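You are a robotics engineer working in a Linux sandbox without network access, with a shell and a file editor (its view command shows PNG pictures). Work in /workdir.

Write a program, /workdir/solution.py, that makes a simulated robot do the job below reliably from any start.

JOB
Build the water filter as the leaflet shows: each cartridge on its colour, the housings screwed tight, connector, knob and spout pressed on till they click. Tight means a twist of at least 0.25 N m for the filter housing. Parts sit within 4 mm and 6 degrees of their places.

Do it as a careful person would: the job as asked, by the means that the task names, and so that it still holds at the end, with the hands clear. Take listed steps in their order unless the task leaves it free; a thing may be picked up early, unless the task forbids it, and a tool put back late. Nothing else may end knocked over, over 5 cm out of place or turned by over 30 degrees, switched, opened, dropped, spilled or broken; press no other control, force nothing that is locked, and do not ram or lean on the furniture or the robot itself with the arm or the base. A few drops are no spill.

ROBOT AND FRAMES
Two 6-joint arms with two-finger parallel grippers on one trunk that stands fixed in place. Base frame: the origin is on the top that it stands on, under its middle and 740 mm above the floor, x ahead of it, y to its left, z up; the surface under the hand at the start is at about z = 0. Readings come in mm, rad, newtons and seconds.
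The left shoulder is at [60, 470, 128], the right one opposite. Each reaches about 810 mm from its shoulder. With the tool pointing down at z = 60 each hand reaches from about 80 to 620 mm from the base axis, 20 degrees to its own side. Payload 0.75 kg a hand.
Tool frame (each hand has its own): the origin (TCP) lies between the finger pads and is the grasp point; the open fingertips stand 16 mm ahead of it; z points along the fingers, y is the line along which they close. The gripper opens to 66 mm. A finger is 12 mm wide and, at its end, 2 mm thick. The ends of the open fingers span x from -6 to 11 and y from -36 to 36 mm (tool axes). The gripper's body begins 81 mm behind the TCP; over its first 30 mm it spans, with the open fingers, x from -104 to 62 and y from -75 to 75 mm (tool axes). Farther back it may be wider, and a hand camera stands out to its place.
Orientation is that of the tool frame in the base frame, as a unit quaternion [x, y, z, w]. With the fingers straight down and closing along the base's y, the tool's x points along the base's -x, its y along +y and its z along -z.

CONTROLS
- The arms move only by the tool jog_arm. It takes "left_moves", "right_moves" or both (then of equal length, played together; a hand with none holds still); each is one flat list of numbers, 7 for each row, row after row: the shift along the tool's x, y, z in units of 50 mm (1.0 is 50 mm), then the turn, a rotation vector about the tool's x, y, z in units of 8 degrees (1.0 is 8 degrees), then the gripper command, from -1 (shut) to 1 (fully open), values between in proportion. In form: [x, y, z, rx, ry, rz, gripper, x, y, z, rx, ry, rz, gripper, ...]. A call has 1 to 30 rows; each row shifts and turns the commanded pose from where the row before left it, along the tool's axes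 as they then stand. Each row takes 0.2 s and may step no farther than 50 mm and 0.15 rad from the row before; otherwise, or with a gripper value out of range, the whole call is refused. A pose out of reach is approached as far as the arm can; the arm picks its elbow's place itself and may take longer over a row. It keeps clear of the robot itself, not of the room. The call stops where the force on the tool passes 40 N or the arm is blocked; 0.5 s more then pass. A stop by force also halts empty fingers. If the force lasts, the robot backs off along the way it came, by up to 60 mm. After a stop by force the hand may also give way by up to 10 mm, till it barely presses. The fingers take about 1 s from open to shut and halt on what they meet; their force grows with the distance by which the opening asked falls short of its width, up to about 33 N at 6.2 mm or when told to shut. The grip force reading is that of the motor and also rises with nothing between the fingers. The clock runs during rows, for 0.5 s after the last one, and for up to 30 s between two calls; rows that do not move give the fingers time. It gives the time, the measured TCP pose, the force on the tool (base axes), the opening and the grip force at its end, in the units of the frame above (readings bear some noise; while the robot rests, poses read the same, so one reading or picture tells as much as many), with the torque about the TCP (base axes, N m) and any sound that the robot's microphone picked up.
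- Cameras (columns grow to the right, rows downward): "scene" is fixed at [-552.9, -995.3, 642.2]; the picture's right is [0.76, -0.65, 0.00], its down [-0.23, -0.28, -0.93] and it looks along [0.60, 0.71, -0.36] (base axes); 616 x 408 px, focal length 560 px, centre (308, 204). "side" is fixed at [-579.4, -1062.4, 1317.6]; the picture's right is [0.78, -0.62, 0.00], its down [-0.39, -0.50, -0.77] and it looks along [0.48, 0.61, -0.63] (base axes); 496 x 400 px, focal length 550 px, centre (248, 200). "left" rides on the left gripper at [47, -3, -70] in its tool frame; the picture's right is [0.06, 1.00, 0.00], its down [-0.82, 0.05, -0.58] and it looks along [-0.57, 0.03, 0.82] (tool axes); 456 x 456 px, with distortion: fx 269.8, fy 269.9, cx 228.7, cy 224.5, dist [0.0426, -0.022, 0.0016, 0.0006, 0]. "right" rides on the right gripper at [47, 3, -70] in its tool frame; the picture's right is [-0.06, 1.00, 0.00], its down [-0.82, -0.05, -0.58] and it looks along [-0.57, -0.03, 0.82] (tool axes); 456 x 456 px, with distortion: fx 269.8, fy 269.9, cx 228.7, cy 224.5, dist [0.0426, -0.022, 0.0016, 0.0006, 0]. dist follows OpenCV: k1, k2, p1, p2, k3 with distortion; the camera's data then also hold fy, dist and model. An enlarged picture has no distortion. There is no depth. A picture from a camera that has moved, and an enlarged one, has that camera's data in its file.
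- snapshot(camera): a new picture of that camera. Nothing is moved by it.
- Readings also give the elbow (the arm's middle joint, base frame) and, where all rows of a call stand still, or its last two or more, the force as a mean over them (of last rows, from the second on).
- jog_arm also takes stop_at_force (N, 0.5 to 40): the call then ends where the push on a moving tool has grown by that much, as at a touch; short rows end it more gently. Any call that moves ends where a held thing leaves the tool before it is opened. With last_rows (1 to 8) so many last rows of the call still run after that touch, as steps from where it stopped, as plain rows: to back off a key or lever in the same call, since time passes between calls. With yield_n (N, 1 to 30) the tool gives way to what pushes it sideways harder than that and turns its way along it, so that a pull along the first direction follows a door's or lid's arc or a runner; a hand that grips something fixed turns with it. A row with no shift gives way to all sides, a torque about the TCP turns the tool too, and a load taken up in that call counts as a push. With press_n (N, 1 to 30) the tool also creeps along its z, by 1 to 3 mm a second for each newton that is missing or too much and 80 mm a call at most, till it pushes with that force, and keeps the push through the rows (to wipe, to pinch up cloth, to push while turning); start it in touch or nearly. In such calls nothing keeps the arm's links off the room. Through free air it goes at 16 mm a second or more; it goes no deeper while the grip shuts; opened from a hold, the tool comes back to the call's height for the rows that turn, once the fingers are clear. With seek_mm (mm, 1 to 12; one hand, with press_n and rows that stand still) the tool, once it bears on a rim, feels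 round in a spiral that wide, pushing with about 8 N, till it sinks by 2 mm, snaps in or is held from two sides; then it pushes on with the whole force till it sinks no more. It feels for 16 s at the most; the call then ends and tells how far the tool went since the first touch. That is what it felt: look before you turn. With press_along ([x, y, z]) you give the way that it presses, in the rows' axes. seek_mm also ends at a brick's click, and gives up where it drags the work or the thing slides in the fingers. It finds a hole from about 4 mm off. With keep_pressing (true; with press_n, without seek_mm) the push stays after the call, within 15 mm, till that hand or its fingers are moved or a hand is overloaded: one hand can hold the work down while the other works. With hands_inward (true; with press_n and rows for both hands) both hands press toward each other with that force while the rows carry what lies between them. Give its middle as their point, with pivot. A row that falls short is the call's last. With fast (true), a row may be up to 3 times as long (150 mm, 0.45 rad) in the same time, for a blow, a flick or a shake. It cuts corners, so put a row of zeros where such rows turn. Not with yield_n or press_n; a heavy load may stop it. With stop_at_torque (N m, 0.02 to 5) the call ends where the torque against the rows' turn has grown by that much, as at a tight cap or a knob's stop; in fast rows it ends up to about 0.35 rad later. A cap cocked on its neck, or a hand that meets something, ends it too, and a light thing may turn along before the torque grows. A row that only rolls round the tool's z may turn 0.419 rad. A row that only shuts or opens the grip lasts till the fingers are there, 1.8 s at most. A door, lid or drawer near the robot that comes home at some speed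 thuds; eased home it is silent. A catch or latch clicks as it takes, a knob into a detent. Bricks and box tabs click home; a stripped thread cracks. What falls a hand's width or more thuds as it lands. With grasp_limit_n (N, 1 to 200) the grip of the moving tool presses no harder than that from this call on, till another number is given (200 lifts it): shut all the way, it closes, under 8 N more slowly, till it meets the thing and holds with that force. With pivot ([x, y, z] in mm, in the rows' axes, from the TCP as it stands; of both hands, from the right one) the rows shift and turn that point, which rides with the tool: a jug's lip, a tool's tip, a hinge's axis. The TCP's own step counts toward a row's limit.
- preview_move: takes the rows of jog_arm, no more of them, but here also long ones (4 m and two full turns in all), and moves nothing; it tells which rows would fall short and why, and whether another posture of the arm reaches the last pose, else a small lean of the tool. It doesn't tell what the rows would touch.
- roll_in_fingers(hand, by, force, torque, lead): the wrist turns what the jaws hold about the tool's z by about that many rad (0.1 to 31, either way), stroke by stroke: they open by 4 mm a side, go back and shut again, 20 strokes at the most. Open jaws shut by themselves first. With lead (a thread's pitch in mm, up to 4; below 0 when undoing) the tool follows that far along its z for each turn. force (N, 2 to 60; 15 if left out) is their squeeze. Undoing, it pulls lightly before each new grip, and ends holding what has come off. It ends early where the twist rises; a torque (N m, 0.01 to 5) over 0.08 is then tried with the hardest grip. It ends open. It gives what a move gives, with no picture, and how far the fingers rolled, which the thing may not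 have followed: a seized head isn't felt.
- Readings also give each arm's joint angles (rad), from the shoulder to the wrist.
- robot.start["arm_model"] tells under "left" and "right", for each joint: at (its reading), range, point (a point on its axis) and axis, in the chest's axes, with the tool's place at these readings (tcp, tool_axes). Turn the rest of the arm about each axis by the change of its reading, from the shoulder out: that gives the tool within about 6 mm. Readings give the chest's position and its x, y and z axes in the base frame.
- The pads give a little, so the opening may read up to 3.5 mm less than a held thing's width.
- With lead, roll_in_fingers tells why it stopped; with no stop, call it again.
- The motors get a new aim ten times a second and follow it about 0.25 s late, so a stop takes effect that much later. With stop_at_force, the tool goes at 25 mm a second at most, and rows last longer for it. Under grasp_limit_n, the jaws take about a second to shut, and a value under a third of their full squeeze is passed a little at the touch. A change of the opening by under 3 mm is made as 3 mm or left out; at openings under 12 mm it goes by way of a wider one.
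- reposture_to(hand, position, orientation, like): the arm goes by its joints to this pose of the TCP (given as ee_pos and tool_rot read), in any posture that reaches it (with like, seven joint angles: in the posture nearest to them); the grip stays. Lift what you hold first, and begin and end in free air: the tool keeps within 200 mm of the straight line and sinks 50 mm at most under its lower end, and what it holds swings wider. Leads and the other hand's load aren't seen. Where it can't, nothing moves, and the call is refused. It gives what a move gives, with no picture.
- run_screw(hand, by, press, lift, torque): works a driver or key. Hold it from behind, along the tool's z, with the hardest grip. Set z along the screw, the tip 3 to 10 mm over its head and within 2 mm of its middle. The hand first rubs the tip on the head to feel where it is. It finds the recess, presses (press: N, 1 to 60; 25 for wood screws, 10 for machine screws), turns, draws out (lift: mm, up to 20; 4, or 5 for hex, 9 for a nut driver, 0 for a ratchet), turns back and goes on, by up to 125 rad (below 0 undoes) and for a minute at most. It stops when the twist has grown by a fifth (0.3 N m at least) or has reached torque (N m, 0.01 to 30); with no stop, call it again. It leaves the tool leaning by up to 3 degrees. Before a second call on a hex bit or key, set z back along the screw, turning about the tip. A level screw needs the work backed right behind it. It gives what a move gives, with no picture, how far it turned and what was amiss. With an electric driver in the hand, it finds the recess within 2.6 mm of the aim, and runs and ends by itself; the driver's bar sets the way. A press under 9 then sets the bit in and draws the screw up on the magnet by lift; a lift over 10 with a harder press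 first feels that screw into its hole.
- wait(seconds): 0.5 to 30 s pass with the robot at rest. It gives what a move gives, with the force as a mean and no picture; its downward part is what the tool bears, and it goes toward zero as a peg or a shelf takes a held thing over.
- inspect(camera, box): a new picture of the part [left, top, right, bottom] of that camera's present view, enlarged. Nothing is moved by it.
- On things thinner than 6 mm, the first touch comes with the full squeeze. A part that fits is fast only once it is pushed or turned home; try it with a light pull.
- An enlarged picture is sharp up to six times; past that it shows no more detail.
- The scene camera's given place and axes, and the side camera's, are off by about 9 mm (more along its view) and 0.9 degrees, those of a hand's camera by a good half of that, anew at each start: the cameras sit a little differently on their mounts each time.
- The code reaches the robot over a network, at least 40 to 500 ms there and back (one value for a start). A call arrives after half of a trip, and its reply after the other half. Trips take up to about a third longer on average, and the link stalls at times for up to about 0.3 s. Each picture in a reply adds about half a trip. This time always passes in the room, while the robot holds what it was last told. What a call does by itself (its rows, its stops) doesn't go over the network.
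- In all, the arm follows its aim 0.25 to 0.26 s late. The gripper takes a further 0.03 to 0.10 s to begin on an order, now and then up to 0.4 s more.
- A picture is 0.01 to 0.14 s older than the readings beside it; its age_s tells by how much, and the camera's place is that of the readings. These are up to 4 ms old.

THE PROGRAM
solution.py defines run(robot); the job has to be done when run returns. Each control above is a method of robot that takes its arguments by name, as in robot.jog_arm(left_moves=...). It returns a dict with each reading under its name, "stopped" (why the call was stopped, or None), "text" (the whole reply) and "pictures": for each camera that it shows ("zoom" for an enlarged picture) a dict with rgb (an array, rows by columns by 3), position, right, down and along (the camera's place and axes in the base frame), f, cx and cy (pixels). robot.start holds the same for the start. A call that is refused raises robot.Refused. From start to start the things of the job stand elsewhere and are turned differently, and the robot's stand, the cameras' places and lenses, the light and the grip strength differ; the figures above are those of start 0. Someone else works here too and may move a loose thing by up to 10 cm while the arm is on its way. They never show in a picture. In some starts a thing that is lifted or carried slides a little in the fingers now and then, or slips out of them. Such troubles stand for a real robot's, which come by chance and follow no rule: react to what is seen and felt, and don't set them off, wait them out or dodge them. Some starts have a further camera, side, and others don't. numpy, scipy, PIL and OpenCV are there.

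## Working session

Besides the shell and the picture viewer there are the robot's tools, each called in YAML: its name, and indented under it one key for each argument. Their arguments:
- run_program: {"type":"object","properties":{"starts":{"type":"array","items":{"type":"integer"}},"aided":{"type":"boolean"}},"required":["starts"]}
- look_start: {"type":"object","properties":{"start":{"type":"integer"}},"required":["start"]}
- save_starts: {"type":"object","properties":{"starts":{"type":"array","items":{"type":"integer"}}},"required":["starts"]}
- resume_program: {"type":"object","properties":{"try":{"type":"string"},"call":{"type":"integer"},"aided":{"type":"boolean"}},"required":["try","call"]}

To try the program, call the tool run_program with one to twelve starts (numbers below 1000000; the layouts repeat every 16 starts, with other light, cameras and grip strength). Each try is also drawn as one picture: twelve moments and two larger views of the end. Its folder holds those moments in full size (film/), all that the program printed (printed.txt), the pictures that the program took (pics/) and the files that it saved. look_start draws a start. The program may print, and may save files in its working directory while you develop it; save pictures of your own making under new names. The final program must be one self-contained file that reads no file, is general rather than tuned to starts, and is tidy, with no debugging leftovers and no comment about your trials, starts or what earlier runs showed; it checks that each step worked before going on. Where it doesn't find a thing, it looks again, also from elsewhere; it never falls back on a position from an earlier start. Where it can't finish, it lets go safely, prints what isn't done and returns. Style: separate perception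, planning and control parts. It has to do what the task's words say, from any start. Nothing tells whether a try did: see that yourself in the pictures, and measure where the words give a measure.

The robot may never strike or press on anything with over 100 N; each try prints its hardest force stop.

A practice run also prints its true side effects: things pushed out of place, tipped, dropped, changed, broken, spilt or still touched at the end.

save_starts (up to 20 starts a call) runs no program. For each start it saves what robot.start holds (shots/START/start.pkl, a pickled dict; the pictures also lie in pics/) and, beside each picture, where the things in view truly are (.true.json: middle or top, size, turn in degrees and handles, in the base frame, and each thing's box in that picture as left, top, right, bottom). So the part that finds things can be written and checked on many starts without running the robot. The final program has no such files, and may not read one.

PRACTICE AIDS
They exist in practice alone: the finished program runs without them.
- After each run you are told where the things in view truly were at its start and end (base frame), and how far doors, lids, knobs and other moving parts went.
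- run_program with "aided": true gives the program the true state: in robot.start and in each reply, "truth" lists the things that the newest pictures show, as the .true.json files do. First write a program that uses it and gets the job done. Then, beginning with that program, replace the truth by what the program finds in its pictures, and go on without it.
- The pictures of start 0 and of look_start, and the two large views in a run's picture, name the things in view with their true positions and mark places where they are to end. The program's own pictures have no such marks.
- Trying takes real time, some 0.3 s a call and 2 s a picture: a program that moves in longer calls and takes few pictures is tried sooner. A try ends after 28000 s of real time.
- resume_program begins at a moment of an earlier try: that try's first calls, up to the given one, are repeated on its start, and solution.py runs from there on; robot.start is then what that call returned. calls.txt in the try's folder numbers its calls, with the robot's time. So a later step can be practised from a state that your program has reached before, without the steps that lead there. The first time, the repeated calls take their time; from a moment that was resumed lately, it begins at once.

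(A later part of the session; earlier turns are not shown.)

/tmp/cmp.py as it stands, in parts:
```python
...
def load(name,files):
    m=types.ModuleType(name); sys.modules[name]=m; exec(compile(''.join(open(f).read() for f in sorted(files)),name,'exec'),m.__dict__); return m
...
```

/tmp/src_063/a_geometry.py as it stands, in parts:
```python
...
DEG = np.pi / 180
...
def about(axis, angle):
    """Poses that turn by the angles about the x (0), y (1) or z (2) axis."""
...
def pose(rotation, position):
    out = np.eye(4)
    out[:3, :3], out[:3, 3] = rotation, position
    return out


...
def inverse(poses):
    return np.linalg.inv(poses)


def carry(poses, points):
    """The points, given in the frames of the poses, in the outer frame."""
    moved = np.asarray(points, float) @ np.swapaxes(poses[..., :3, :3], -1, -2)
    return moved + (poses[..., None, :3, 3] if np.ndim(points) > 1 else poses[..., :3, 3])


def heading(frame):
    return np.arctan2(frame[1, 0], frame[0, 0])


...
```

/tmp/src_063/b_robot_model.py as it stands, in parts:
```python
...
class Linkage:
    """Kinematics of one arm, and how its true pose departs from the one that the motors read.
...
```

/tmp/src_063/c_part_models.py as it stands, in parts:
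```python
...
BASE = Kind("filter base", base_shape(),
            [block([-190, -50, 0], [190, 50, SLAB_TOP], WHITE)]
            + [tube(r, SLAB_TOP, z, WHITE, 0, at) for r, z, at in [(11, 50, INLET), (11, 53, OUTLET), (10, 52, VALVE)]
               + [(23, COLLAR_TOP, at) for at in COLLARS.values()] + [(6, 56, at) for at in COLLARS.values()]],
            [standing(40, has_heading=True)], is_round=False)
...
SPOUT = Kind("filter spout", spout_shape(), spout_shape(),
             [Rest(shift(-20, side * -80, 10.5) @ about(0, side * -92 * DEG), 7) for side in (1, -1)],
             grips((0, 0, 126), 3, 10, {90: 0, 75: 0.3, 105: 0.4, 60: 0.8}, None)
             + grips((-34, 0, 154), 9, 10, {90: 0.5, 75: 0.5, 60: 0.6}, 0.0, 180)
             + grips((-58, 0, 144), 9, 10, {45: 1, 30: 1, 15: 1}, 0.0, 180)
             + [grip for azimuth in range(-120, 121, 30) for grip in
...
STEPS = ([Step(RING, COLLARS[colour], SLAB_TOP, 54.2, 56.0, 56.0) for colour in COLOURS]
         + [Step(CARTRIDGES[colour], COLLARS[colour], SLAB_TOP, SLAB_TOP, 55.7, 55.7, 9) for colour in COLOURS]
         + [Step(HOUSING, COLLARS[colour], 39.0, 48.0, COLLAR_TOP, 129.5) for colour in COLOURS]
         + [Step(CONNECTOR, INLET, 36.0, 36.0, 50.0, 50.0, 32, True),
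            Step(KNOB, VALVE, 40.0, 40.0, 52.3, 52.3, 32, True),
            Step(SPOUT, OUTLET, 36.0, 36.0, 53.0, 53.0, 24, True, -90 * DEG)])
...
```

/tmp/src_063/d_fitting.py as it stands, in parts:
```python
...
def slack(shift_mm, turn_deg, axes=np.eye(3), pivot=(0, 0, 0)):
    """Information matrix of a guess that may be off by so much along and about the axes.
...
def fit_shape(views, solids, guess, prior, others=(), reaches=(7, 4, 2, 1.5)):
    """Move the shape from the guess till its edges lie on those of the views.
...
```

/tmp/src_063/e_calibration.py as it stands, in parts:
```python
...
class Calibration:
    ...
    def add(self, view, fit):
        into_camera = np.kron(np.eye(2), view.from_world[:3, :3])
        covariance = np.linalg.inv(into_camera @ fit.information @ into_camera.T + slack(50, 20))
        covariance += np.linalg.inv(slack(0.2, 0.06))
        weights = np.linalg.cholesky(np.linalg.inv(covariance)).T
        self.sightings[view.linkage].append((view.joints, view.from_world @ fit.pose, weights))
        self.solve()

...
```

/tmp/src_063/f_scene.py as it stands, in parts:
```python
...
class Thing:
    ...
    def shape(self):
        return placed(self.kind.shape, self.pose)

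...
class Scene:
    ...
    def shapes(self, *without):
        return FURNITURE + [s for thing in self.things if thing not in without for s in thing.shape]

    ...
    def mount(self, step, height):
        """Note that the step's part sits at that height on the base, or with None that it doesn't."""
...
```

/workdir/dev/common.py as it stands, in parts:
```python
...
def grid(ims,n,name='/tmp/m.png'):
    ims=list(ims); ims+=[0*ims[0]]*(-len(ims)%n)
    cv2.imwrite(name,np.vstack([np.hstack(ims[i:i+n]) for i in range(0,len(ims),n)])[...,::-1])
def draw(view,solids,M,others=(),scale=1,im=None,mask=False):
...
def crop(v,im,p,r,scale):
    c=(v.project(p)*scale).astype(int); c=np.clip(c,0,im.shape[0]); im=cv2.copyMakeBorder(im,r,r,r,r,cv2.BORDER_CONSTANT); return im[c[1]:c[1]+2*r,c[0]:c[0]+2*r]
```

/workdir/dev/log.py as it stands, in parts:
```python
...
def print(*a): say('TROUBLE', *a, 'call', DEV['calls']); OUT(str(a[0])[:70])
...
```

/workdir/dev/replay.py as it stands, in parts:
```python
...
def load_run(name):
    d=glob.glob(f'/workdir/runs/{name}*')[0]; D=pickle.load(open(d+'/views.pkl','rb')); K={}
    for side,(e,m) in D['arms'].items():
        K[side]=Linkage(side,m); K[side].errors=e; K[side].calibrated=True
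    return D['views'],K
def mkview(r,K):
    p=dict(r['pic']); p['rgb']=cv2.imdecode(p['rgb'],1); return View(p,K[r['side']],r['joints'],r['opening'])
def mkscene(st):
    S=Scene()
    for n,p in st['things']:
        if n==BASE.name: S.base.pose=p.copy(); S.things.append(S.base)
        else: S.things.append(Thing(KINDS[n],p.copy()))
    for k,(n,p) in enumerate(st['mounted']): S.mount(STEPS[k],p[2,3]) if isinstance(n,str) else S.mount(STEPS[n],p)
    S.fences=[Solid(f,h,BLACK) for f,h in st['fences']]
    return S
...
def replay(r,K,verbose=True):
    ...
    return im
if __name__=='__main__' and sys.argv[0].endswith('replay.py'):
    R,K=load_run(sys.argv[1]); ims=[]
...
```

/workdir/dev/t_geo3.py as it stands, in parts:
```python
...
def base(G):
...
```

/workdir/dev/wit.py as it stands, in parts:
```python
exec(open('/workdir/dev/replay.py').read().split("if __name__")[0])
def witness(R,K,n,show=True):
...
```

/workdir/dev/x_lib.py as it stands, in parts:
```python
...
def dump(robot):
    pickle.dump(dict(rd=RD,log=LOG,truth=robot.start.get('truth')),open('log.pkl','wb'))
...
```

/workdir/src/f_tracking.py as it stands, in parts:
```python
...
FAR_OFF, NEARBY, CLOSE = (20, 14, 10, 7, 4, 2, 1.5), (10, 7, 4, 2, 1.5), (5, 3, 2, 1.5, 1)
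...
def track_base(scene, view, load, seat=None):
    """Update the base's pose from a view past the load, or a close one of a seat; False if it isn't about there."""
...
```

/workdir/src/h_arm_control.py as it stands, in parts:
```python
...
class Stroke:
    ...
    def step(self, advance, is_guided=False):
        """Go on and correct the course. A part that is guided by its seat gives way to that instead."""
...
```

```bash
cd /workdir; for r in 065_start117 066_start126; do grep -a -v "TROUBLE\|> recover" runs/$r/trace.txt | cut -c1-190 | grep -a -v "adv.*left[2-9][0-9]" | head -70; echo; done; grep -a -v " adv" runs/067_start130/trace.txt | cut -c1-230
```

```text
! STEP 11 call 1167 t 1701 real 2228
! before yaw -7 tilt 0 z 116.0
  > straighten 1168
   view #0 vs reading [0.02, -0.04, -0.03]
   track_base #0 True 0.74/0.70/82 0.68/0.70/84 d[-0.1  0.1  0.3] r[0.  0.  0.1] at [238.2  84.8  27. ] TRUE [238.  85.  29.] y48 t0 z[0.0, 58.0]
      1181 adv6.0 left16.4 off0.6 tw0.4 push0(3) lag-10.5 lat1 w55.4
      1182 adv6.0 left12.5 off0.8 tw0.6 push-1(3) lag-8.4 lat3 w55.4
      1183 adv6.0 left7.3 off0.7 tw0.4 push0(3) lag-7.6 lat4 w55.4
      1184 adv4.0 left5.0 off0.8 tw0.5 push0(3) lag-5.9 lat3 w55.4
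      1185 adv2.8 left4.5 off1.2 tw0.4 push-1(2) lag-3.7 lat9 w55.4
      1186 adv2.5 left3.3 off0.7 tw0.4 push-0(2) lag-2.4 lat9 w55.4
      1187 adv1.8 left1.9 off0.2 tw0.6 push1(3) lag-2.0 lat5 w55.4
      1188 adv1.5 left-1.5 off0.3 tw0.1 push-1(1) lag-3.9 lat9 w55.4
!   HEARD pop call 1189
      1194 adv25.4 left-2.3 off1.0 tw0.0 push-0(3) lag7.1 lat2 w55.6
   view #1 vs reading [-0.04, -0.35, -0.66]
       [0. , 1. , 0. , 0. ],
       [0. , 0. , 1. , 8.5],
       [0. , 0. , 0. , 1. ]]), half=array([5. , 5. , 8.5]), colour=(150, 150, 150), radius=5, bore=0.0, rims=True), Solid(frame=array([[ 1.,  0.,  0.,  0.],
       [ 0.,  1.,  0.,  0.],
       [ 0.,  0.,  1., 30.],
       [ 0.,  0.,  0.,  1.]]), half=array([ 9.,  9., 13.]), colour=(150, 150, 150), radius=9, bore=0.0, rims=True), Solid(frame=array([[ 1. ,  0. ,  0. ,  0. ],
       [ 0. ,  1. ,  0. ,  0. ],
       [ 0. ,  0. ,  1. , 81.5],
       [ 0. ,  0. ,  0. ,  1. ]]), half=array([ 5. ,  5. , 38.5]), colour=(150, 150, 150), radius=5, bore=0.0, rims=False), Solid(frame=array([[  1. ,   0. ,   0.2,   1.1],
       [  0. ,   1. ,   0. ,   0. ],
       [ -0.2,   0. ,   1. , 125.9],
       [  0. ,   0. ,   0. ,   1. ]]), half=array([5., 5., 6.]), colour=(150, 150, 150), radius=5, bore=0.0, rims=False), Solid(frame=array([[  0.9,   0. ,   0.5,   5.2],
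       [  0. ,   1. ,   0. ,   0. ],
       [ -0.5,   0. ,   0.9, 137. ],
       [  0. ,   0. ,   0. ,   1. ]]), half=array([5., 5., 6.]), colour=(150, 150, 150), radius=5, bore=0.0, rims=False), Solid(frame=array([[  0.6,   0. ,   0.8,  12.9],
       [  0. ,   1. ,   0. ,   0. ],
       [ -0.8,   0. ,   0.6, 146. ],
       [  0. ,   0. ,   0. ,   1. ]]), half=array([5., 5., 6.]), colour=(150, 150, 150), radius=5, bore=0.0, rims=False), Solid(frame=array([[  0.3,   0. ,   0.9,  23.3],
       [  0. ,   1. ,   0. ,   0. ],
       [ -0.9,   0. ,   0.3, 151.7],
       [  0. ,   0. ,   0. ,   1. ]]), half=array([5., 5., 6.]), colour=(150, 150, 150), radius=5, bore=0.0, rims=False), Solid(frame=array([[ -0. ,  -0. ,   1. ,  35. ],
       [  0. ,   1. ,   0. ,   0. ],
       [ -1. ,   0. ,  -0. , 153.4],
       [  0. ,   0. ,   0. ,   1. ]]), half=array([5., 5., 6.]), colour=(150, 150, 150), radius=5, bore=0.0, rims=False), Solid(frame=array([[ -0.4,  -0. ,   0.9,  46.6],
       [  0. ,   1. ,   0. ,   0. ],
       [ -0.9,   0. ,  -0.4, 151. ],
       [  0. ,   0. ,   0. ,   1. ]]), half=array([5., 5., 6.]), colour=(150, 150, 150), radius=5, bore=0.0, rims=False), Solid(frame=array([[ -0.7,  -0. ,   0.7,  56.6],
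       [  0. ,   1. ,   0. ,   0. ],
       [ -0.7,   0. ,  -0.7, 144.7],
       [  0. ,   0. ,   0. ,   1. ]]), half=array([5., 5., 6.]), colour=(150, 150, 150), radius=5, bore=0.0, rims=False), Solid(frame=array([[ -0.9,  -0. ,   0.5,  63.8],
       [  0. ,   1. ,   0. ,   0. ],
       [ -0.5,   0. ,  -0.9, 135.3],
       [  0. ,   0. ,   0. ,   1. ]]), half=array([5., 5., 6.]), colour=(150, 150, 150), radius=5, bore=0.0, rims=False)], hull=[Solid(frame=array([[1. , 0. , 0. , 0. ],
       [0. , 1. , 0. , 0. ],
       [0. , 0. , 1. , 8.5],
       [0. , 0. , 0. , 1. ]]), half=array([5. , 5. , 8.5]), colour=(150, 150, 150), radius=5, bore=0.0, rims=True), Solid(frame=array([[ 1.,  0.,  0.,  0.],
       [ 0.,  1.,  0.,  0.],
       [ 0.,  0.,  1., 30.],
       [ 0.,  0.,  0.,  1.]]), half=array([ 9.,  9., 13.]), colour=(150, 150, 150), radius=9, bore=0.0, rims=True), Solid(frame=array([[ 1. ,  0. ,  0. ,  0. ],
       [ 0. ,  1. ,  0. ,  0. ],
       [ 0. ,  0. ,  1. , 81.5],
       [ 0. ,  0. ,  0. ,  1. ]]), half=array([ 5. ,  5. , 38.5]), colour=(150, 150, 150), radius=5, bore=0.0, rims=False), Solid(frame=array([[  1. ,   0. ,   0.2,   1.1],
       [  0. ,   1. ,   0. ,   0. ],
       [ -0.2,   0. ,   1. , 125.9],
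       [  0. ,   0. ,   0. ,   1. ]]), half=array([5., 5., 6.]), colour=(150, 150, 150), radius=5, bore=0.0, rims=False), Solid(frame=array([[  0.9,   0. ,   0.5,   5.2],
       [  0. ,   1. ,   0. ,   0. ],
       [ -0.5,   0. ,   0.9, 137. ],
       [  0. ,   0. ,   0. ,   1. ]]), half=array([5., 5., 6.]), colour=(150, 150, 150), radius=5, bore=0.0, rims=False), Solid(frame=array([[  0.6,   0. ,   0.8,  12.9],
       [  0. ,   1. ,   0. ,   0. ],
       [ -0.8,   0. ,   0.6, 146. ],
       [  0. ,   0. ,   0. ,   1. ]]), half=array([5., 5., 6.]), colour=(150, 150, 150), radius=5, bore=0.0, rims=False), Solid(frame=array([[  0.3,   0. ,   0.9,  23.3],
       [  0. ,   1. ,   0. ,   0. ],
       [ -0.9,   0. ,   0.3, 151.7],
       [  0. ,   0. ,   0. ,   1. ]]), half=array([5., 5., 6.]), colour=(150, 150, 150), radius=5, bore=0.0, rims=False), Solid(frame=array([[ -0. ,  -0. ,   1. ,  35. ],

! STEP 11 call 1184 t 1403 real 1807
! before yaw -2 tilt 0 z 116.0
  > straighten 1185
   view #0 vs reading [-0.42, -0.02, 0.22]
   track_base #0 True 0.86/0.71/77 0.78/0.71/80 d[ 0.1 -0.4  0.9] r[-0.2  0.   0.1] at [151.3 -58.8  28.3] TRUE [152. -60.  29.] y96 t0 z[0.0, 58.0]
      1196 adv6.0 left17.4 off0.4 tw0.5 push-0(2) lag-9.7 lat1 w56.0
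      1197 adv6.0 left11.3 off0.6 tw0.1 push0(3) lag-9.7 lat1 w56.0
      1198 adv6.0 left6.9 off0.5 tw0.2 push1(3) lag-8.1 lat1 w56.0
      1199 adv3.8 left3.8 off0.4 tw0.4 push-0(1) lag-7.4 lat2 w56.0
      1200 adv2.1 left2.8 off0.1 tw0.7 push0(2) lag-6.3 lat3 w56.0
      1201 adv1.6 left2.4 off0.3 tw0.5 push-2(0) lag-5.2 lat7 w56.0
      1202 adv1.5 left2.3 off0.2 tw0.5 push0(2) lag-3.8 lat6 w56.0
      1203 adv1.5 left0.1 off1.1 tw0.1 push-4(-2) lag-4.5 lat12 w56.0
      1204 adv0.0 left-0.5 off0.9 tw0.3 push-4(-2) lag-5.0 lat12 w56.0
      1205 adv0.0 left-0.6 off0.8 tw0.3 push-4(-2) lag-5.1 lat12 w56.0
      1206 adv0.0 left-1.0 off0.6 tw0.2 push-4(-2) lag-5.6 lat14 w56.0
      1212 adv25.4 left0.1 off1.0 tw0.3 push1(4) lag10.8 lat1 w56.3
! grip 4 aim 0 yaw -2 tilt 0 z 116.0
  > straighten 1213
   view #1 vs reading [-0.2, -0.4, 0.13]
   track_base #1 True 0.69/0.58/149 0.64/0.58/154 d[-0.5  0.1  0. ] r[ 0.5  0.1 -0.2] at [150.9 -58.9  28.3] TRUE [152. -60.  29.] y96 t0 z[0.0, 58.0]
      1223 adv6.0 left17.3 off0.7 tw0.5 push0(3) lag-6.1 lat1 w56.3
      1224 adv6.0 left11.7 off0.6 tw0.5 push-1(1) lag-5.7 lat2 w56.3
      1225 adv6.0 left6.0 off0.8 tw0.7 push0(3) lag-5.4 lat3 w56.3
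      1226 adv3.3 left5.2 off0.5 tw0.8 push0(3) lag-2.9 lat6 w56.3
      1227 adv2.9 left1.9 off0.4 tw0.4 push-2(0) lag-3.3 lat5 w56.3
      1228 adv1.5 left1.1 off0.4 tw0.3 push1(3) lag-2.6 lat4 w56.3
      1229 adv1.5 left0.2 off0.6 tw0.3 push0(2) lag-2.0 lat3 w56.3
!   HEARD pop call 1230
      1235 adv24.7 left0.8 off0.3 tw0.7 push0(3) lag8.8 lat1 w56.3
   view #2 vs reading [0.06, -0.61, -0.6]
       [0. , 1. , 0. , 0. ],
       [0. , 0. , 1. , 8.5],
       [0. , 0. , 0. , 1. ]]), half=array([5. , 5. , 8.5]), colour=(150, 150, 150), radius=5, bore=0.0, rims=True), Solid(frame=array([[ 1.,  0.,  0.,  0.],
       [ 0.,  1.,  0.,  0.],
       [ 0.,  0.,  1., 30.],
       [ 0.,  0.,  0.,  1.]]), half=array([ 9.,  9., 13.]), colour=(150, 150, 150), radius=9, bore=0.0, rims=True), Solid(frame=array([[ 1. ,  0. ,  0. ,  0. ],
       [ 0. ,  1. ,  0. ,  0. ],
       [ 0. ,  0. ,  1. , 81.5],
       [ 0. ,  0. ,  0. ,  1. ]]), half=array([ 5. ,  5. , 38.5]), colour=(150, 150, 150), radius=5, bore=0.0, rims=False), Solid(frame=array([[  1. ,   0. ,   0.2,   1.1],
       [  0. ,   1. ,   0. ,   0. ],
       [ -0.2,   0. ,   1. , 125.9],
       [  0. ,   0. ,   0. ,   1. ]]), half=array([5., 5., 6.]), colour=(150, 150, 150), radius=5, bore=0.0, rims=False), Solid(frame=array([[  0.9,   0. ,   0.5,   5.2],
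       [  0. ,   1. ,   0. ,   0. ],
       [ -0.5,   0. ,   0.9, 137. ],
       [  0. ,   0. ,   0. ,   1. ]]), half=array([5., 5., 6.]), colour=(150, 150, 150), radius=5, bore=0.0, rims=False), Solid(frame=array([[  0.6,   0. ,   0.8,  12.9],
       [  0. ,   1. ,   0. ,   0. ],
       [ -0.8,   0. ,   0.6, 146. ],
       [  0. ,   0. ,   0. ,   1. ]]), half=array([5., 5., 6.]), colour=(150, 150, 150), radius=5, bore=0.0, rims=False), Solid(frame=array([[  0.3,   0. ,   0.9,  23.3],
       [  0. ,   1. ,   0. ,   0. ],
       [ -0.9,   0. ,   0.3, 151.7],
       [  0. ,   0. ,   0. ,   1. ]]), half=array([5., 5., 6.]), colour=(150, 150, 150), radius=5, bore=0.0, rims=False), Solid(frame=array([[ -0. ,  -0. ,   1. ,  35. ],
       [  0. ,   1. ,   0. ,   0. ],
       [ -1. ,   0. ,  -0. , 153.4],
       [  0. ,   0. ,   0. ,   1. ]]), half=array([5., 5., 6.]), colour=(150, 150, 150), radius=5, bore=0.0, rims=False), Solid(frame=array([[ -0.4,  -0. ,   0.9,  46.6],
       [  0. ,   1. ,   0. ,   0. ],
       [ -0.9,   0. ,  -0.4, 151. ],
       [  0. ,   0. ,   0. ,   1. ]]), half=array([5., 5., 6.]), colour=(150, 150, 150), radius=5, bore=0.0, rims=False), Solid(frame=array([[ -0.7,  -0. ,   0.7,  56.6],
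       [  0. ,   1. ,   0. ,   0. ],
       [ -0.7,   0. ,  -0.7, 144.7],
       [  0. ,   0. ,   0. ,   1. ]]), half=array([5., 5., 6.]), colour=(150, 150, 150), radius=5, bore=0.0, rims=False), Solid(frame=array([[ -0.9,  -0. ,   0.5,  63.8],
       [  0. ,   1. ,   0. ,   0. ],
       [ -0.5,   0. ,  -0.9, 135.3],
       [  0. ,   0. ,   0. ,   1. ]]), half=array([5., 5., 6.]), colour=(150, 150, 150), radius=5, bore=0.0, rims=False)], hull=[Solid(frame=array([[1. , 0. , 0. , 0. ],
       [0. , 1. , 0. , 0. ],
       [0. , 0. , 1. , 8.5],
       [0. , 0. , 0. , 1. ]]), half=array([5. , 5. , 8.5]), colour=(150, 150, 150), radius=5, bore=0.0, rims=True), Solid(frame=array([[ 1.,  0.,  0.,  0.],
       [ 0.,  1.,  0.,  0.],
       [ 0.,  0.,  1., 30.],
       [ 0.,  0.,  0.,  1.]]), half=array([ 9.,  9., 13.]), colour=(150, 150, 150), radius=9, bore=0.0, rims=True), Solid(frame=array([[ 1. ,  0. ,  0. ,  0. ],

! STEP 11 call 907 t 1455 real 1641
!  plan filter spout at [ 363. -309.] R slope 75 cost 0.8 f  
  > pick 907
  > approach 907
   view #0 vs reading [-0.25, -0.07, 0.18]
   track #0 True 0.94/0.34/64 d[-1.1  0.1 -1.8] r[-0.1  0.5 -0. ] at [ 363.1 -308.6  118.2] TRUE [ 356. -307.   85.] y-37 t3 z[4.0, 167.0]
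   view #1 vs reading [-0.22, 0.19, -0.14]
   track #1 True 0.93/0.38/88 d[-0.3  0.2 -0.5] r[ 0.1  0.2 -0. ] at [ 363.1 -308.7  117.7] TRUE [ 356. -307.   85.] y-37 t3 z[4.0, 167.0]
!   picked w8.8 grip 32.9
  > insert 929
  > hover 929
   view #2 vs reading [-0.13, -0.07, 0.17]
   track_base #2 True 0.84/0.65/71 0.82/0.64/74 d[0.1 0.5 0.6] r[ 0.2 -0.1  0. ] at [310.9 127.1  29.3] TRUE [303. 134.  29.] y-91 t0 z[0.0, 58.0]
   view #3 vs reading [-0.62, -0.7, 0.88]
   view #4 vs reading [3.01, 0.77, -3.58]
!   witness [3, 4] True base 0.27/99 0.16/179 best 0.87/173 d[-0.   0.4  4. ] r[ 1.3 -0.5 -2.2] yaw -94.7 base yaw -92.2 tilt 0.4 TRUE [287. -27. 198.] y-92 t1 z[118.0, 279.0]
   view #5 vs reading [-0.34, -0.32, 0.43]
   track_base #5 True 0.99/0.25/52 d[-0.1 -0.  -0. ] r[-0.  0.  0.] at [310.8 127.1  29.2] TRUE [303. 134.  29.] y-91 t0 z[0.0, 58.0]
   view #6 vs reading [-0.13, -0.01, 0.62]
   view #7 vs reading [3.13, 0.64, -4.03]
!   witness [6, 7] True base 0.44/105 0.42/95 best 0.84/181 d[ 0.2 -0.2  1.2] r[-1.4  0.2  2.5] yaw -89.5 base yaw -92.2 tilt 1.3 TRUE [288. -27. 143.] y-89 t1 z[63.0, 223.0]
  > enter 950
!   HEARD snap call 989
!   enter True left 1.0 push -5 call 990
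  > let_go 990
  > straighten 996
   view #8 vs reading [0.12, -0.04, 0.25]
   track_base #8 True 0.79/0.64/137 0.78/0.65/136 d[-0.4 -0.4 -0.3] r[ 0.1  0.3 -0.1] at [310.6 126.6  28.9] TRUE [303. 134.  29.] y-92 t0 z[0.0, 58.0]
! END call 1018 t 1640 real 1865
! FINAL base [303.0, 134.0, 29.0] -92.0 housing [65.  0. 90.] y-117 t0; housing [-105.   -1.   90.] y123 t0; housing [-20.   0.  90.] y-96 t0; connector [-167.   -2.   61.] y-119 t0; knob [136. -23.  51.] y11 t0; spout [162. -10. 
```

```bash
cd /workdir; for r in 065_start117 066_start126; do grep -a "HEARD\|FINAL\|^! grip\|GIVEN" runs/$r/trace.txt | cut -c1-250; tail -42 runs/$r/calls.txt | cut -c1-150 | head -30; done; ls runs/065_start117 runs/065_start117/film; cat runs/065_start117/printed.txt | tail -3 | cut -c1-300; tail -30 runs/064_start117/calls.txt | cut -c1-160 | head -30
```

```text
!   HEARD pop call 1189
! GIVEN UP the filter spout didn't get into its place
! FINAL base [238.0, 85.0, 29.0] 48.0 housing [-105.   -0.   90.] y-78 t0; housing [65. -1. 90.] y-126 t0; housing [-20.  -0.  90.] y-95 t0; connector [-167.    0.   61.] y-101 t0; knob [135. -25.  51.] y-116 t0; spout [161. -15. 116.] y-1 t2
1176 1744.5 s inspect
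1177 1745.7 s jog_arm
1178 1746.0 s inspect
1179 1747.2 s jog_arm
1180 1747.5 s inspect
1181 1748.7 s jog_arm
1182 1749.0 s inspect
1183 1750.2 s jog_arm
1184 1750.5 s inspect
1185 1751.7 s jog_arm
1186 1752.0 s inspect
1187 1753.2 s jog_arm
1188 1754.2 s jog_arm
1189 1755.5 s jog_arm
1190 1755.8 s snapshot
1191 1757.0 s jog_arm
1192 1758.2 s jog_arm
1193 1758.5 s snapshot
1194 1759.7 s jog_arm
1195 1760.9 s jog_arm
1196 1761.2 s snapshot
1197 1762.4 s jog_arm
1198 1763.7 s jog_arm
1199 1764.0 s snapshot
1200 1765.2 s jog_arm
1201 1766.5 s jog_arm
1202 1766.8 s snapshot
1203 1768.0 s jog_arm
1204 1769.2 s jog_arm
1205 1769.5 s snapshot
! grip 4 aim 0 yaw -2 tilt 0 z 116.0
!   HEARD pop call 1230
! GIVEN UP the filter spout didn't get into its place
! FINAL base [152.0, -60.0, 29.0] 96.0 housing [-104.    1.   90.] y-127 t0; housing [65.  0. 90.] y98 t0; housing [-20.   0.  90.] y-82 t0; connector [-167.    1.   61.] y-131 t0; knob [135. -24.  51.] y-168 t0; spout [169. -14. 116.] y12 t2
1223 1460.1 s inspect
1224 1461.0 s jog_arm
1225 1461.1 s inspect
1226 1461.9 s jog_arm
1227 1462.0 s inspect
1228 1462.9 s jog_arm
1229 1463.0 s inspect
1230 1463.8 s jog_arm
1231 1463.9 s inspect
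1232 1464.8 s jog_arm
1233 1464.9 s inspect
1234 1465.7 s jog_arm
1235 1466.5 s jog_arm
1236 1467.5 s jog_arm
1237 1467.6 s snapshot
1238 1468.5 s jog_arm
1239 1469.5 s jog_arm
1240 1469.6 s snapshot
1241 1470.4 s jog_arm
1242 1471.5 s jog_arm
1243 1471.5 s snapshot
1244 1472.4 s jog_arm
1245 1473.4 s jog_arm
1246 1473.5 s snapshot
1247 1474.4 s jog_arm
1248 1475.4 s jog_arm
1249 1475.5 s snapshot
1250 1476.3 s jog_arm
1251 1477.4 s jog_arm
1252 1477.5 s snapshot
runs/065_start117:
calls.txt
ck11.pkl
film
film.png
pics
printed.txt
solution.py
trace.txt
views.pkl

runs/065_start117/film:
00_0s.png
01_38s.png
02_117s.png
03_207s.png
04_319s.png
05_444s.png
06_681s.png
07_949s.png
08_1233s.png
09_1443s.png
10_1691s.png
11_1784s.png
filter spout: Step(kind=Kind(name='filter spout', shape=[Solid(frame=a
filter spout: Step(kind=Kind(name='filter spout', shape=[Solid(frame=a
GIVEN UP the filter spout didn't get into its place call 1242
1137 1699.5 s jog_arm
1138 1705.8 s jog_arm
1139 1706.1 s snapshot
1140 1707.8 s jog_arm
1141 1708.8 s jog_arm
1142 1709.8 s jog_arm
1143 1710.9 s jog_arm
1144 1711.9 s jog_arm
1145 1712.9 s jog_arm
1146 1713.9 s jog_arm
1147 1715.0 s jog_arm
1148 1716.0 s jog_arm
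1149 1717.0 s jog_arm
1150 1718.0 s jog_arm
1151 1719.0 s jog_arm
1152 1720.0 s jog_arm
1153 1721.1 s jog_arm
1154 1722.1 s jog_arm
1155 1723.1 s jog_arm
1156 1724.1 s jog_arm
1157 1725.1 s jog_arm
1158 1726.1 s jog_arm
1159 1727.8 s jog_arm
1160 1729.2 s jog_arm
1161 1730.2 s jog_arm
1162 1731.2 s jog_arm
1163 1732.2 s jog_arm
1164 1733.2 s jog_arm
1165 1737.9 s jog_arm
1166 1738.2 s snapshot
```

```bash
cd /workdir; for d in runs/059_start* runs/064_start*; do echo "$d $(sed -n '/STEP 11/,$p' $d/trace.txt | grep -a ' witness \[' | tail -1 | sed 's/.* yaw \(-*[0-9.]*\) base yaw \(-*[0-9.]*\) .* y\(-*[0-9]*\) t.*/est \1 base \2 true \3/') $(sed -n '/> straighten/,$p' $d/trace.txt | grep -a HEARD | awk '{printf "%s ",$3}') $(grep -a FINAL $d/trace.txt | sed 's/.*spout/spout/')"; done; grep -a -h "pop" runs/*/trace.txt | grep -a HEARD | sed 's/call.*//' | sort | uniq -c
```

```text
runs/059_start100 est -90.3 base -91.6 true -92 pop snap  spout [162. -11. 116.] y0 t0
runs/059_start101 est 47.3 base 47.5 true 46  spout [162. -12. 116.] y-2 t0
runs/059_start102 est -94.8 base -94.0 true -95 pop snap  spout [162. -11. 116.] y0 t0
runs/059_start103 est -90.4 base -90.5 true -92 pop snap  spout [162. -11. 116.] y0 t0
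runs/059_start104 est -91.9 base -90.5 true -90 pop snap  spout [162. -11. 116.] y1 t0
runs/059_start105 est -120.9 base -120.7 true -123  spout [162. -11. 116.] y-1 t0
runs/059_start109 est -87.3 base -86.8 true -87  spout [163. -10. 116.] y2 t0
runs/059_start110 est 96.6 base 96.7 true 95 pop snap  spout [161. -13. 116.] y-2 t0
runs/059_start96 est 26.4 base 27.0 true 20 pop snap  spout [161. -10. 116.] y-1 t0
runs/059_start97 est -90.3 base -89.9 true -91  spout [162. -11. 116.] y0 t0
runs/059_start98 est -90.9 base -91.5 true -90 pop snap  spout [162. -10. 116.] y0 t0
runs/059_start99 est -91.2 base -90.4 true -91 pop snap  spout [162. -10. 116.] y1 t0
runs/064_start115 est -90.6 base -89.7 true -90  spout [162. -11. 116.] y1 t0
runs/064_start117 est 65.6 base 48.6 true 58 pop snap  spout [160. -12. 116.] y-3 t0
runs/064_start119 est -92.0 base -91.1 true -92 pop snap  spout [161. -10. 116.] y0 t0
runs/064_start121 est -120.9 base -120.5 true -122  spout [161. -10. 116.] y0 t0
runs/064_start125 est -88.1 base -87.2 true -88  spout [163. -11. 116.] y1 t0
runs/064_start126 est 96.2 base 96.9 true 93 pop snap  spout [162. -12. 116.] y-1 t0
runs/064_start127 est 105.9 base 91.2 true 107 pop snap  spout [162. -10. 116.] y1 t0
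runs/064_start130 est -92.6 base -92.1 true -90 pop snap  spout [162. -12. 116.] y0 t0
runs/064_start131 est -90.1 base -90.1 true -91  spout [161. -13. 116.] y-1 t0
runs/064_start133 est 47.9 base 47.9 true 47  spout [162. -13. 116.] y-1 t0
runs/064_start138 est -84.2 base -84.2 true -84  spout [163. -10. 116.] y1 t0
runs/064_start140 est 24.9 base 25.2 true 23 pop snap  spout [161. -11. 116.] y-1 t0
     23 !   HEARD pop 
```

```bash
cd /workdir/dev; cat > a_tmp.py <<'E'
exec(open('/workdir/dev/replay.py').read().split("if __name__")[0])
import re
data=[]
for d in sorted(glob.glob('/workdir/runs/059_start*')+glob.glob('/workdir/runs/064_start*')+glob.glob('/workdir/runs/06[567]_start*')):
    txt=open(d+'/trace.txt',errors='ignore').read()
    R,K=load_run(d.split('/')[-1])
    for m in re.finditer(r'> straighten \d+\n   view #(\d+)',txt):
        n=int(m.group(1))
        if 'uses' in R[n]: data.append((d.split('/')[-1],R[n],K[R[n]['side']].errors,K[R[n]['side']].mount))
pickle.dump(data,open('/tmp/straight.pkl','wb')); print(len(data))
ims=[]
for name,r,e,m in data[:24:2]:
    im=cv2.resize(cv2.imdecode(r['pic']['rgb'],1),(340,340)); cv2.putText(im,name[-6:],(4,18),0,.6,(255,255,0),2); ims.append(im)
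grid(ims,4)
E
python3 a_tmp.py; cd ..; for s in 111 112 113 114 115 116 117 118 120 122 123 124; do ls runs/063_start$s | tr '\n' ' '; break; done; sed -n '/^def plan_from_above/,/^def /p' src/g_planning.py; sed -n '/^def looking_postures/,/^def /p' src/g_planning.py; sed -n '/    def mount/,/^    def [a-l]/p' src/f_scene.py
```

```text
46
calls.txt film film.png pics printed.txt solution.py def plan_from_above(linkages, tools, opening, obstacles):
    """The arm that has most room at these poses of its tool, and the best of them."""
    options = []
    for linkage in linkages:
        costs = posture_costs(linkage, tools, 45 * UP, hand_balls(opening), obstacles) + 6 * (1 + tools[:, 2, 2])
        options.append((np.minimum(costs, 20).mean(), costs.min(), linkage, tools[costs.argmin()]))
    _, cost, linkage, tool = min(options, key=lambda option: option[0])
    if not np.isfinite(cost):
        raise Trouble("no hand can get at it from above")
    return linkage, tool
def looking_postures(linkage, points, distances, elevations, count, balls, obstacles, hiding):
    """So many easy postures with a free sight of the points, from different sides."""
    postures, costs, eyes = viewpoints(linkage, points.mean(0), distances, elevations, balls, obstacles)
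    if not len(postures):
        return []
    for point in points:
        between_them = placed([s for s in hiding if distance_to([s], point) > 0], shift(*-point))
        costs += 3 * (cast(between_them, unit(eyes - point))[0] < min(distances))
    chosen, sights = [], unit(eyes - points.mean(0))
    for _ in range(min(count, len(postures))):
        chosen.append(costs.argmin())
        costs += 5 * np.maximum(1 - angle_between(sights, sights[chosen[-1]]) / (50 * DEG), 0)
    return postures[chosen]


def best_turn(linkage, load, part_pose, obstacles, rise):
    def mount(self, step, height):
        """Note that the step's part sits at that height on the base, or with None that it doesn't."""
        self.mounted.pop(step, None)
        if height is not None:
            self.mounted[step] = Thing(step.kind, step.pose(height))
        parts = self.mounted.values()
        self.base.kind = replace(BASE, shape=BASE.shape + [s for part in parts for s in part.shape],
                                 hull=BASE.hull + [s for part in parts for s in part.hull])

    def accept(self, found):
```

View /tmp/m.png

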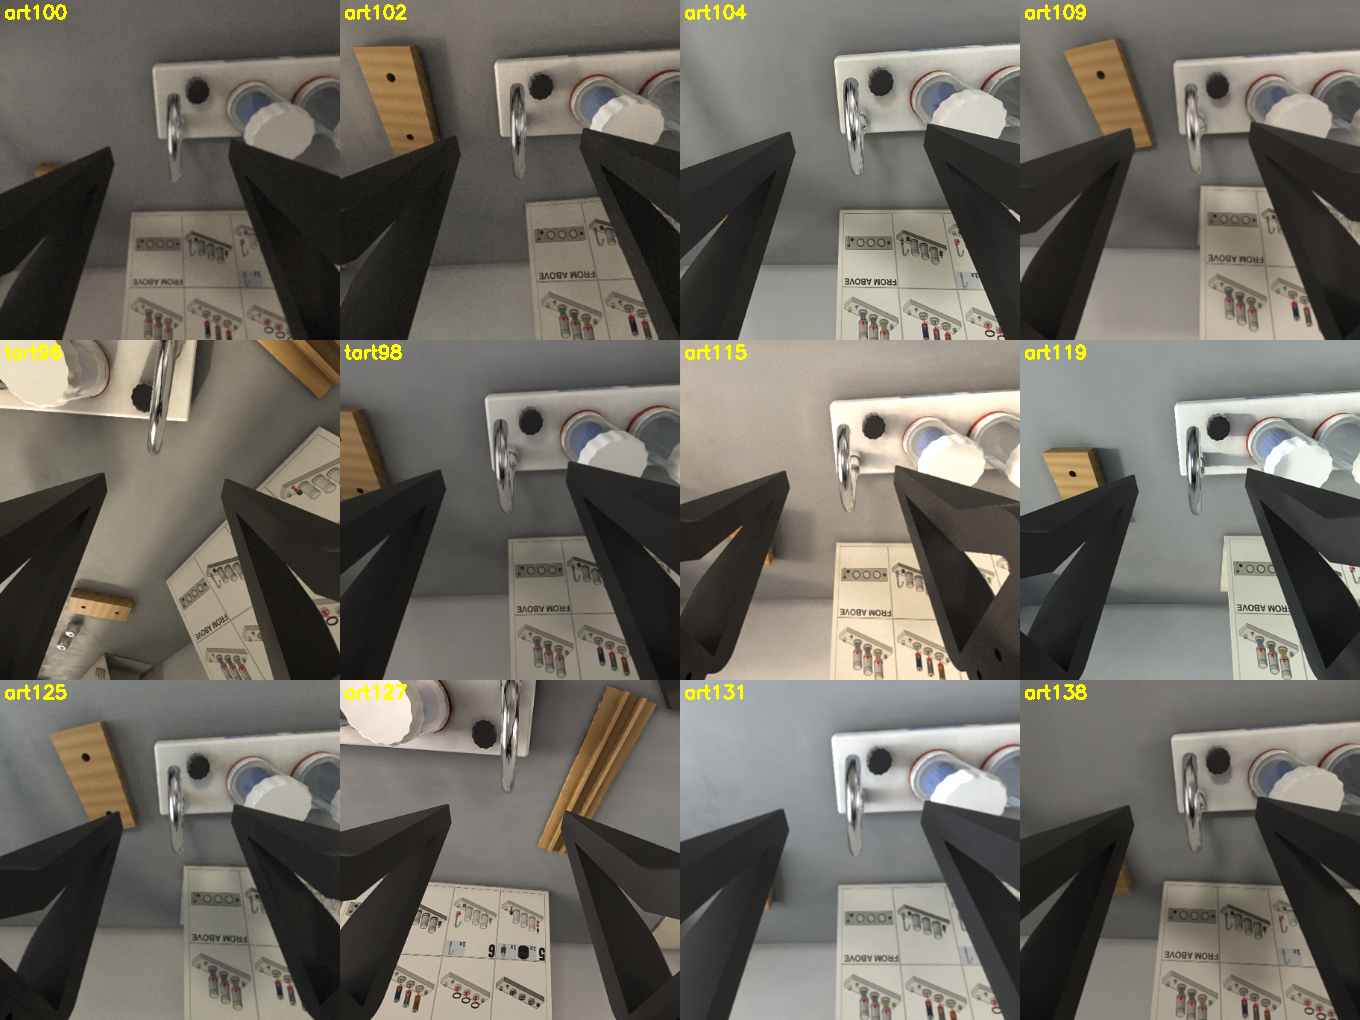

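```bash
cd /workdir/dev; cat > a_tmp.py <<'E'
exec(open('/workdir/dev/replay.py').read().split("if __name__")[0])
def wrap(a): return (a+180)%360-180
data=pickle.load(open('/tmp/straight.pkl','rb')); step=STEPS[11]; seen=set(); E=[]
def swing_of(scene,view,mm,tilt):
    seat=scene.base.pose@step.pose(step.home)
    fits=[fit_shape([view],SPOUT.shape,seat@about(2,a*DEG),slack(mm,(tilt,tilt,5)),scene.shapes(),CLOSE) for a in range(-24,25,4)]
    best=max(fits,key=lambda f:f.score); return heading(inverse(seat)@best.pose)/DEG,best,fits
for name,r,e,m in data:
    T=r['truth']; tb=[x for x in T if x['name']==BASE.name]; ts=[x for x in T if x['name']==SPOUT.name]
    key=(name,ts[0]['yaw'] if ts else None)
    if key in seen: continue
    seen.add(key)
    L=Linkage(r['side'],m); L.errors=e; L.calibrated=True
    v=mkview(r,{r['side']:L}); S=mkscene(r['uses'][0][1]); S.mount(step,None)
    ok=track_base(S,v,None); line='%s %s true %s t%s'%(name,ok,wrap(ts[0]['yaw']-tb[0]['yaw']) if ts else None, ts[0]['tilt'] if ts else None); er=[]
    for mm,tilt in ((0.5,0.3),(1.5,0.6),(3,1.5)):
        y,b,fits=swing_of(S,v,mm,tilt); far=max([f.score for f in fits if abs(heading(inverse(b.pose)@f.pose))>3*DEG]+[0])
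        line+=' | %5.1f %.2f/%d alt %.2f'%(y,b.score,b.count,far); er.append(y-wrap(ts[0]['yaw']-tb[0]['yaw']))
    E.append(er); print(line,flush=True)
E=np.array(E); print(E.mean(0),E.std(0),np.abs(E).max(0))
E
python3 a_tmp.py
```

```text
059_start100 True true -1.0 t0 |  -9.5 0.50/79 alt 0.50 |  -6.6 0.48/75 alt 0.45 |  -9.0 0.60/78 alt 0.43
059_start101 True true -2.0 t0 |  -1.2 0.59/46 alt 0.32 |  -1.2 0.64/45 alt 0.33 |  -1.7 0.63/44 alt 0.40
059_start102 True true -1.0 t0 |  -0.5 0.56/52 alt 0.56 |   5.5 0.57/79 alt 0.55 |   5.9 0.62/77 alt 0.58
059_start103 True true -2.0 t0 |  -1.4 0.82/46 alt 0.53 |  -1.3 0.78/46 alt 0.60 |  -1.5 0.79/46 alt 0.58
059_start104 True true 2.0 t0 |   2.3 0.79/79 alt 0.62 |   2.3 0.76/79 alt 0.72 |   4.2 0.72/76 alt 0.63
059_start105 True true -1.0 t0 |  -0.7 0.57/46 alt 0.40 |  -0.7 0.57/45 alt 0.40 |  -0.7 0.56/45 alt 0.44
059_start109 True true 2.0 t0 |   1.3 0.59/74 alt 0.48 |   1.2 0.59/74 alt 0.49 |   1.3 0.58/71 alt 0.45
059_start110 True true -2.0 t0 |  -0.8 0.64/40 alt 0.41 |  -1.0 0.63/40 alt 0.38 |  -0.6 0.76/39 alt 0.46
059_start96 True true -7.0 t0 |  -6.6 0.89/50 alt 0.49 |  -6.6 0.87/50 alt 0.52 |  -6.7 0.88/52 alt 0.46
059_start97 True true 0.0 t0 |   0.6 0.68/76 alt 0.46 |   0.3 0.70/77 alt 0.54 |  -0.1 0.74/73 alt 0.58
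059_start98 True true 1.0 t0 |   1.0 0.60/78 alt 0.57 |   1.2 0.64/78 alt 0.57 |   4.1 0.60/78 alt 0.59
059_start99 True true 1.0 t0 |   0.9 0.64/76 alt 0.55 |   1.1 0.62/76 alt 0.54 |   5.4 0.60/74 alt 0.59
064_start115 True true 1.0 t0 |  -4.4 0.63/72 alt 0.60 |   0.5 0.61/76 alt 0.56 |   0.4 0.69/73 alt 0.52
064_start117 True true -7.0 t0 |  -7.2 0.71/48 alt 0.42 |  -7.3 0.71/48 alt 0.35 |  -7.5 0.69/50 alt 0.39
064_start119 True true 0.0 t0 |  -0.0 0.72/54 alt 0.57 |  -0.1 0.74/68 alt 0.52 |  -0.1 0.68/71 alt 0.62
064_start121 True true 0.0 t0 |  -0.5 0.52/74 alt 0.46 |  -1.9 0.61/74 alt 0.48 |  -2.0 0.64/73 alt 0.64
064_start125 True true 1.0 t0 |   0.6 0.58/53 alt 0.44 |  -3.9 0.60/52 alt 0.58 |   0.6 0.56/54 alt 0.54
064_start126 True true -2.0 t0 |  -1.4 0.64/49 alt 0.35 |  -1.6 0.69/51 alt 0.57 |  -1.8 0.72/53 alt 0.43
064_start127 True true 2.0 t0 |   1.0 0.78/47 alt 0.46 |   1.0 0.78/47 alt 0.43 |   1.0 0.76/46 alt 0.43
064_start130 True true 2.0 t0 |   2.5 0.82/61 alt 0.55 |   2.4 0.83/61 alt 0.55 |   3.9 0.64/81 alt 0.62
064_start131 True true -1.0 t0 |  -0.4 0.60/61 alt 0.38 |  -0.3 0.61/61 alt 0.36 |  -0.4 0.61/59 alt 0.51
064_start133 True true -1.0 t0 |  -0.4 0.69/52 alt 0.39 |  -0.3 0.70/51 alt 0.33 |  -0.3 0.68/52 alt 0.43
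064_start138 True true 1.0 t0 |   1.2 0.71/79 alt 0.53 |   1.2 0.64/78 alt 0.55 |   1.1 0.68/78 alt 0.55
064_start140 True true -2.0 t0 |  -2.2 0.61/50 alt 0.35 |  -1.9 0.73/49 alt 0.39 |  -1.7 0.82/45 alt 0.40
065_start117 True true -7.0 t0 |  -7.1 0.71/45 alt 0.39 |  -7.0 0.69/44 alt 0.40 |  -6.9 0.79/47 alt 0.38Traceback (most recent call last):
  File "/workdir/dev/a_tmp.py", line 14, in <module>
    v=mkview(r,{r['side']:L}); S=mkscene(r['uses'][0][1]); S.mount(step,None)
                                         ~~~~~~~~~^^^
IndexError: list index out of range
```

```bash
cd /workdir/dev; cat > a_tmp.py <<'E'
exec(open('/workdir/dev/replay.py').read().split("if __name__")[0])
def wrap(a): return (a+180)%360-180
data=pickle.load(open('/tmp/straight.pkl','rb')); step=STEPS[11]; seen=set(); E=[]; ims=[]
def swing_of(scene,view,first,mm,tilt):
    seat=scene.base.pose@step.pose(step.home)
    fits=[fit_shape([view],SPOUT.shape[first:],seat@about(2,a*DEG),slack(mm,(tilt,tilt,3)),scene.shapes(),(3,2,1.5,1)) for a in range(-24,25,2)]
    best=max(fits,key=lambda f:f.score); return heading(inverse(seat)@best.pose)/DEG,best,fits
for name,r,e,m in data:
    T=r['truth']; tb=[x for x in T if x['name']==BASE.name]; ts=[x for x in T if x['name']==SPOUT.name]
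    key=(name,ts[0]['yaw'] if ts else None)
    if key in seen or not r['uses']: continue
    seen.add(key)
    L=Linkage(r['side'],m); L.errors=e; L.calibrated=True
    v=mkview(r,{r['side']:L}); S=mkscene(r['uses'][0][1]); S.mount(step,None)
    ok=track_base(S,v,None); tr=wrap(ts[0]['yaw']-tb[0]['yaw']); line='%s true %3d t%s'%(name,tr,ts[0]['tilt']); er=[]
    for prm in ((3,0.5,0.3),(6,0.3,0.15),(3,1.,0.5)):
        y,b,fits=swing_of(S,v,*prm); far=max([f.score for f in fits if abs(heading(inverse(b.pose)@f.pose))>3*DEG]+[0])
        line+=' | %5.1f %.2f/%d alt %.2f'%(y,b.score,b.count,far); er.append(y-tr)
    if name[-3:] in ('100','102','115','121','125','t98'):
        P=S.base.pose@step.pose(step.home)@about(2,tr*DEG); im=draw(v,SPOUT.shape[3:],P,S.shapes(),scale=3); ims.append(crop(v,im,carry(P,[34,0,150]),220,3))
    E.append(er); print(line,flush=True)
E=np.array(E); print(E.mean(0),E.std(0),np.abs(E).max(0)); grid(ims,3)
E
python3 a_tmp.py
```

```text
059_start100 true  -1 t0 |  -3.2 0.53/113 alt 0.41 |  -0.7 0.54/98 alt 0.46 |  -3.3 0.54/114 alt 0.43
059_start101 true  -2 t0 |  -1.1 0.65/92 alt 0.34 |  -1.0 0.68/92 alt 0.33 |  -1.3 0.61/91 alt 0.38
059_start102 true  -1 t0 |  -0.8 0.55/115 alt 0.45 |  -0.8 0.57/99 alt 0.43 |  -0.7 0.62/115 alt 0.44
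059_start103 true  -2 t0 |  -1.4 0.80/114 alt 0.47 |  -1.5 0.80/98 alt 0.49 |  -1.4 0.79/114 alt 0.48
059_start104 true   2 t0 |   2.3 0.74/122 alt 0.65 |   2.0 0.76/98 alt 0.49 |   2.3 0.74/122 alt 0.66
059_start105 true  -1 t0 |  -0.8 0.55/91 alt 0.43 |  -0.8 0.51/80 alt 0.43 |  -0.7 0.55/91 alt 0.42
059_start109 true   2 t0 |   1.4 0.63/123 alt 0.53 |   1.5 0.55/98 alt 0.48 |   1.5 0.63/123 alt 0.56
059_start110 true  -2 t0 |  -1.0 0.66/86 alt 0.41 |  -0.9 0.68/87 alt 0.39 |  -0.9 0.67/86 alt 0.44
059_start96 true  -7 t0 |  -6.6 0.82/103 alt 0.50 |  -6.6 0.86/80 alt 0.39 |  -6.7 0.85/104 alt 0.48
059_start97 true   0 t0 |  -0.1 0.83/123 alt 0.60 |  -0.2 0.82/98 alt 0.48 |  -0.2 0.86/123 alt 0.63
059_start98 true   1 t0 |   1.1 0.67/122 alt 0.52 |   1.0 0.71/98 alt 0.57 |   1.0 0.70/122 alt 0.55
059_start99 true   1 t0 |   1.0 0.63/123 alt 0.50 |   0.7 0.60/98 alt 0.46 |   1.1 0.63/123 alt 0.51
064_start115 true   1 t0 |   1.6 0.76/122 alt 0.58 |   1.0 0.76/98 alt 0.49 |   0.6 0.71/122 alt 0.56
064_start117 true  -7 t0 |  -7.3 0.73/103 alt 0.38 |  -7.1 0.72/83 alt 0.38 |  -7.4 0.72/103 alt 0.39
064_start119 true   0 t0 |  -0.0 0.77/115 alt 0.50 |  -0.1 0.79/99 alt 0.54 |  -0.0 0.77/115 alt 0.56
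064_start121 true   0 t0 |  -0.9 0.58/123 alt 0.50 |  -0.9 0.64/99 alt 0.40 |  -1.2 0.58/123 alt 0.48
064_start125 true   1 t0 |   0.7 0.61/115 alt 0.43 |   0.5 0.61/99 alt 0.50 |   0.8 0.60/115 alt 0.50
064_start126 true  -2 t0 |  -1.4 0.69/102 alt 0.35 |  -1.3 0.74/80 alt 0.32 |  -1.5 0.70/102 alt 0.34
064_start127 true   2 t0 |   1.1 0.74/105 alt 0.44 |   0.9 0.73/79 alt 0.34 |   1.1 0.73/105 alt 0.45
064_start130 true   2 t0 |   2.5 0.88/116 alt 0.53 |   2.4 0.87/99 alt 0.52 |   2.6 0.89/116 alt 0.54
064_start131 true  -1 t0 |  -0.2 0.59/116 alt 0.36 |  -0.6 0.68/99 alt 0.37 |  -0.2 0.62/116 alt 0.46
064_start133 true  -1 t0 |  -0.4 0.70/100 alt 0.33 |  -0.5 0.70/80 alt 0.31 |  -0.3 0.68/103 alt 0.38
064_start138 true   1 t0 |   1.2 0.71/123 alt 0.50 |   1.0 0.64/98 alt 0.47 |   1.2 0.71/123 alt 0.50
064_start140 true  -2 t0 |  -2.2 0.65/103 alt 0.38 |  -2.0 0.61/93 alt 0.33 |  -2.1 0.78/100 alt 0.38
065_start117 true  -7 t0 |  -7.1 0.76/101 alt 0.43 |  -6.8 0.76/81 alt 0.36 |  -7.1 0.75/100 alt 0.39
066_start126 true  -2 t0 |  -1.3 0.66/99 alt 0.39 |  -1.2 0.67/82 alt 0.39 |  -1.3 0.65/99 alt 0.36
067_start130 true   1 t0 |   0.9 0.84/115 alt 0.55 |   0.7 0.81/99 alt 0.54 |   0.9 0.85/115 alt 0.57
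[0.07 0.11 0.02] [0.65 0.51 0.69] [2.19 1.1  2.35]
```

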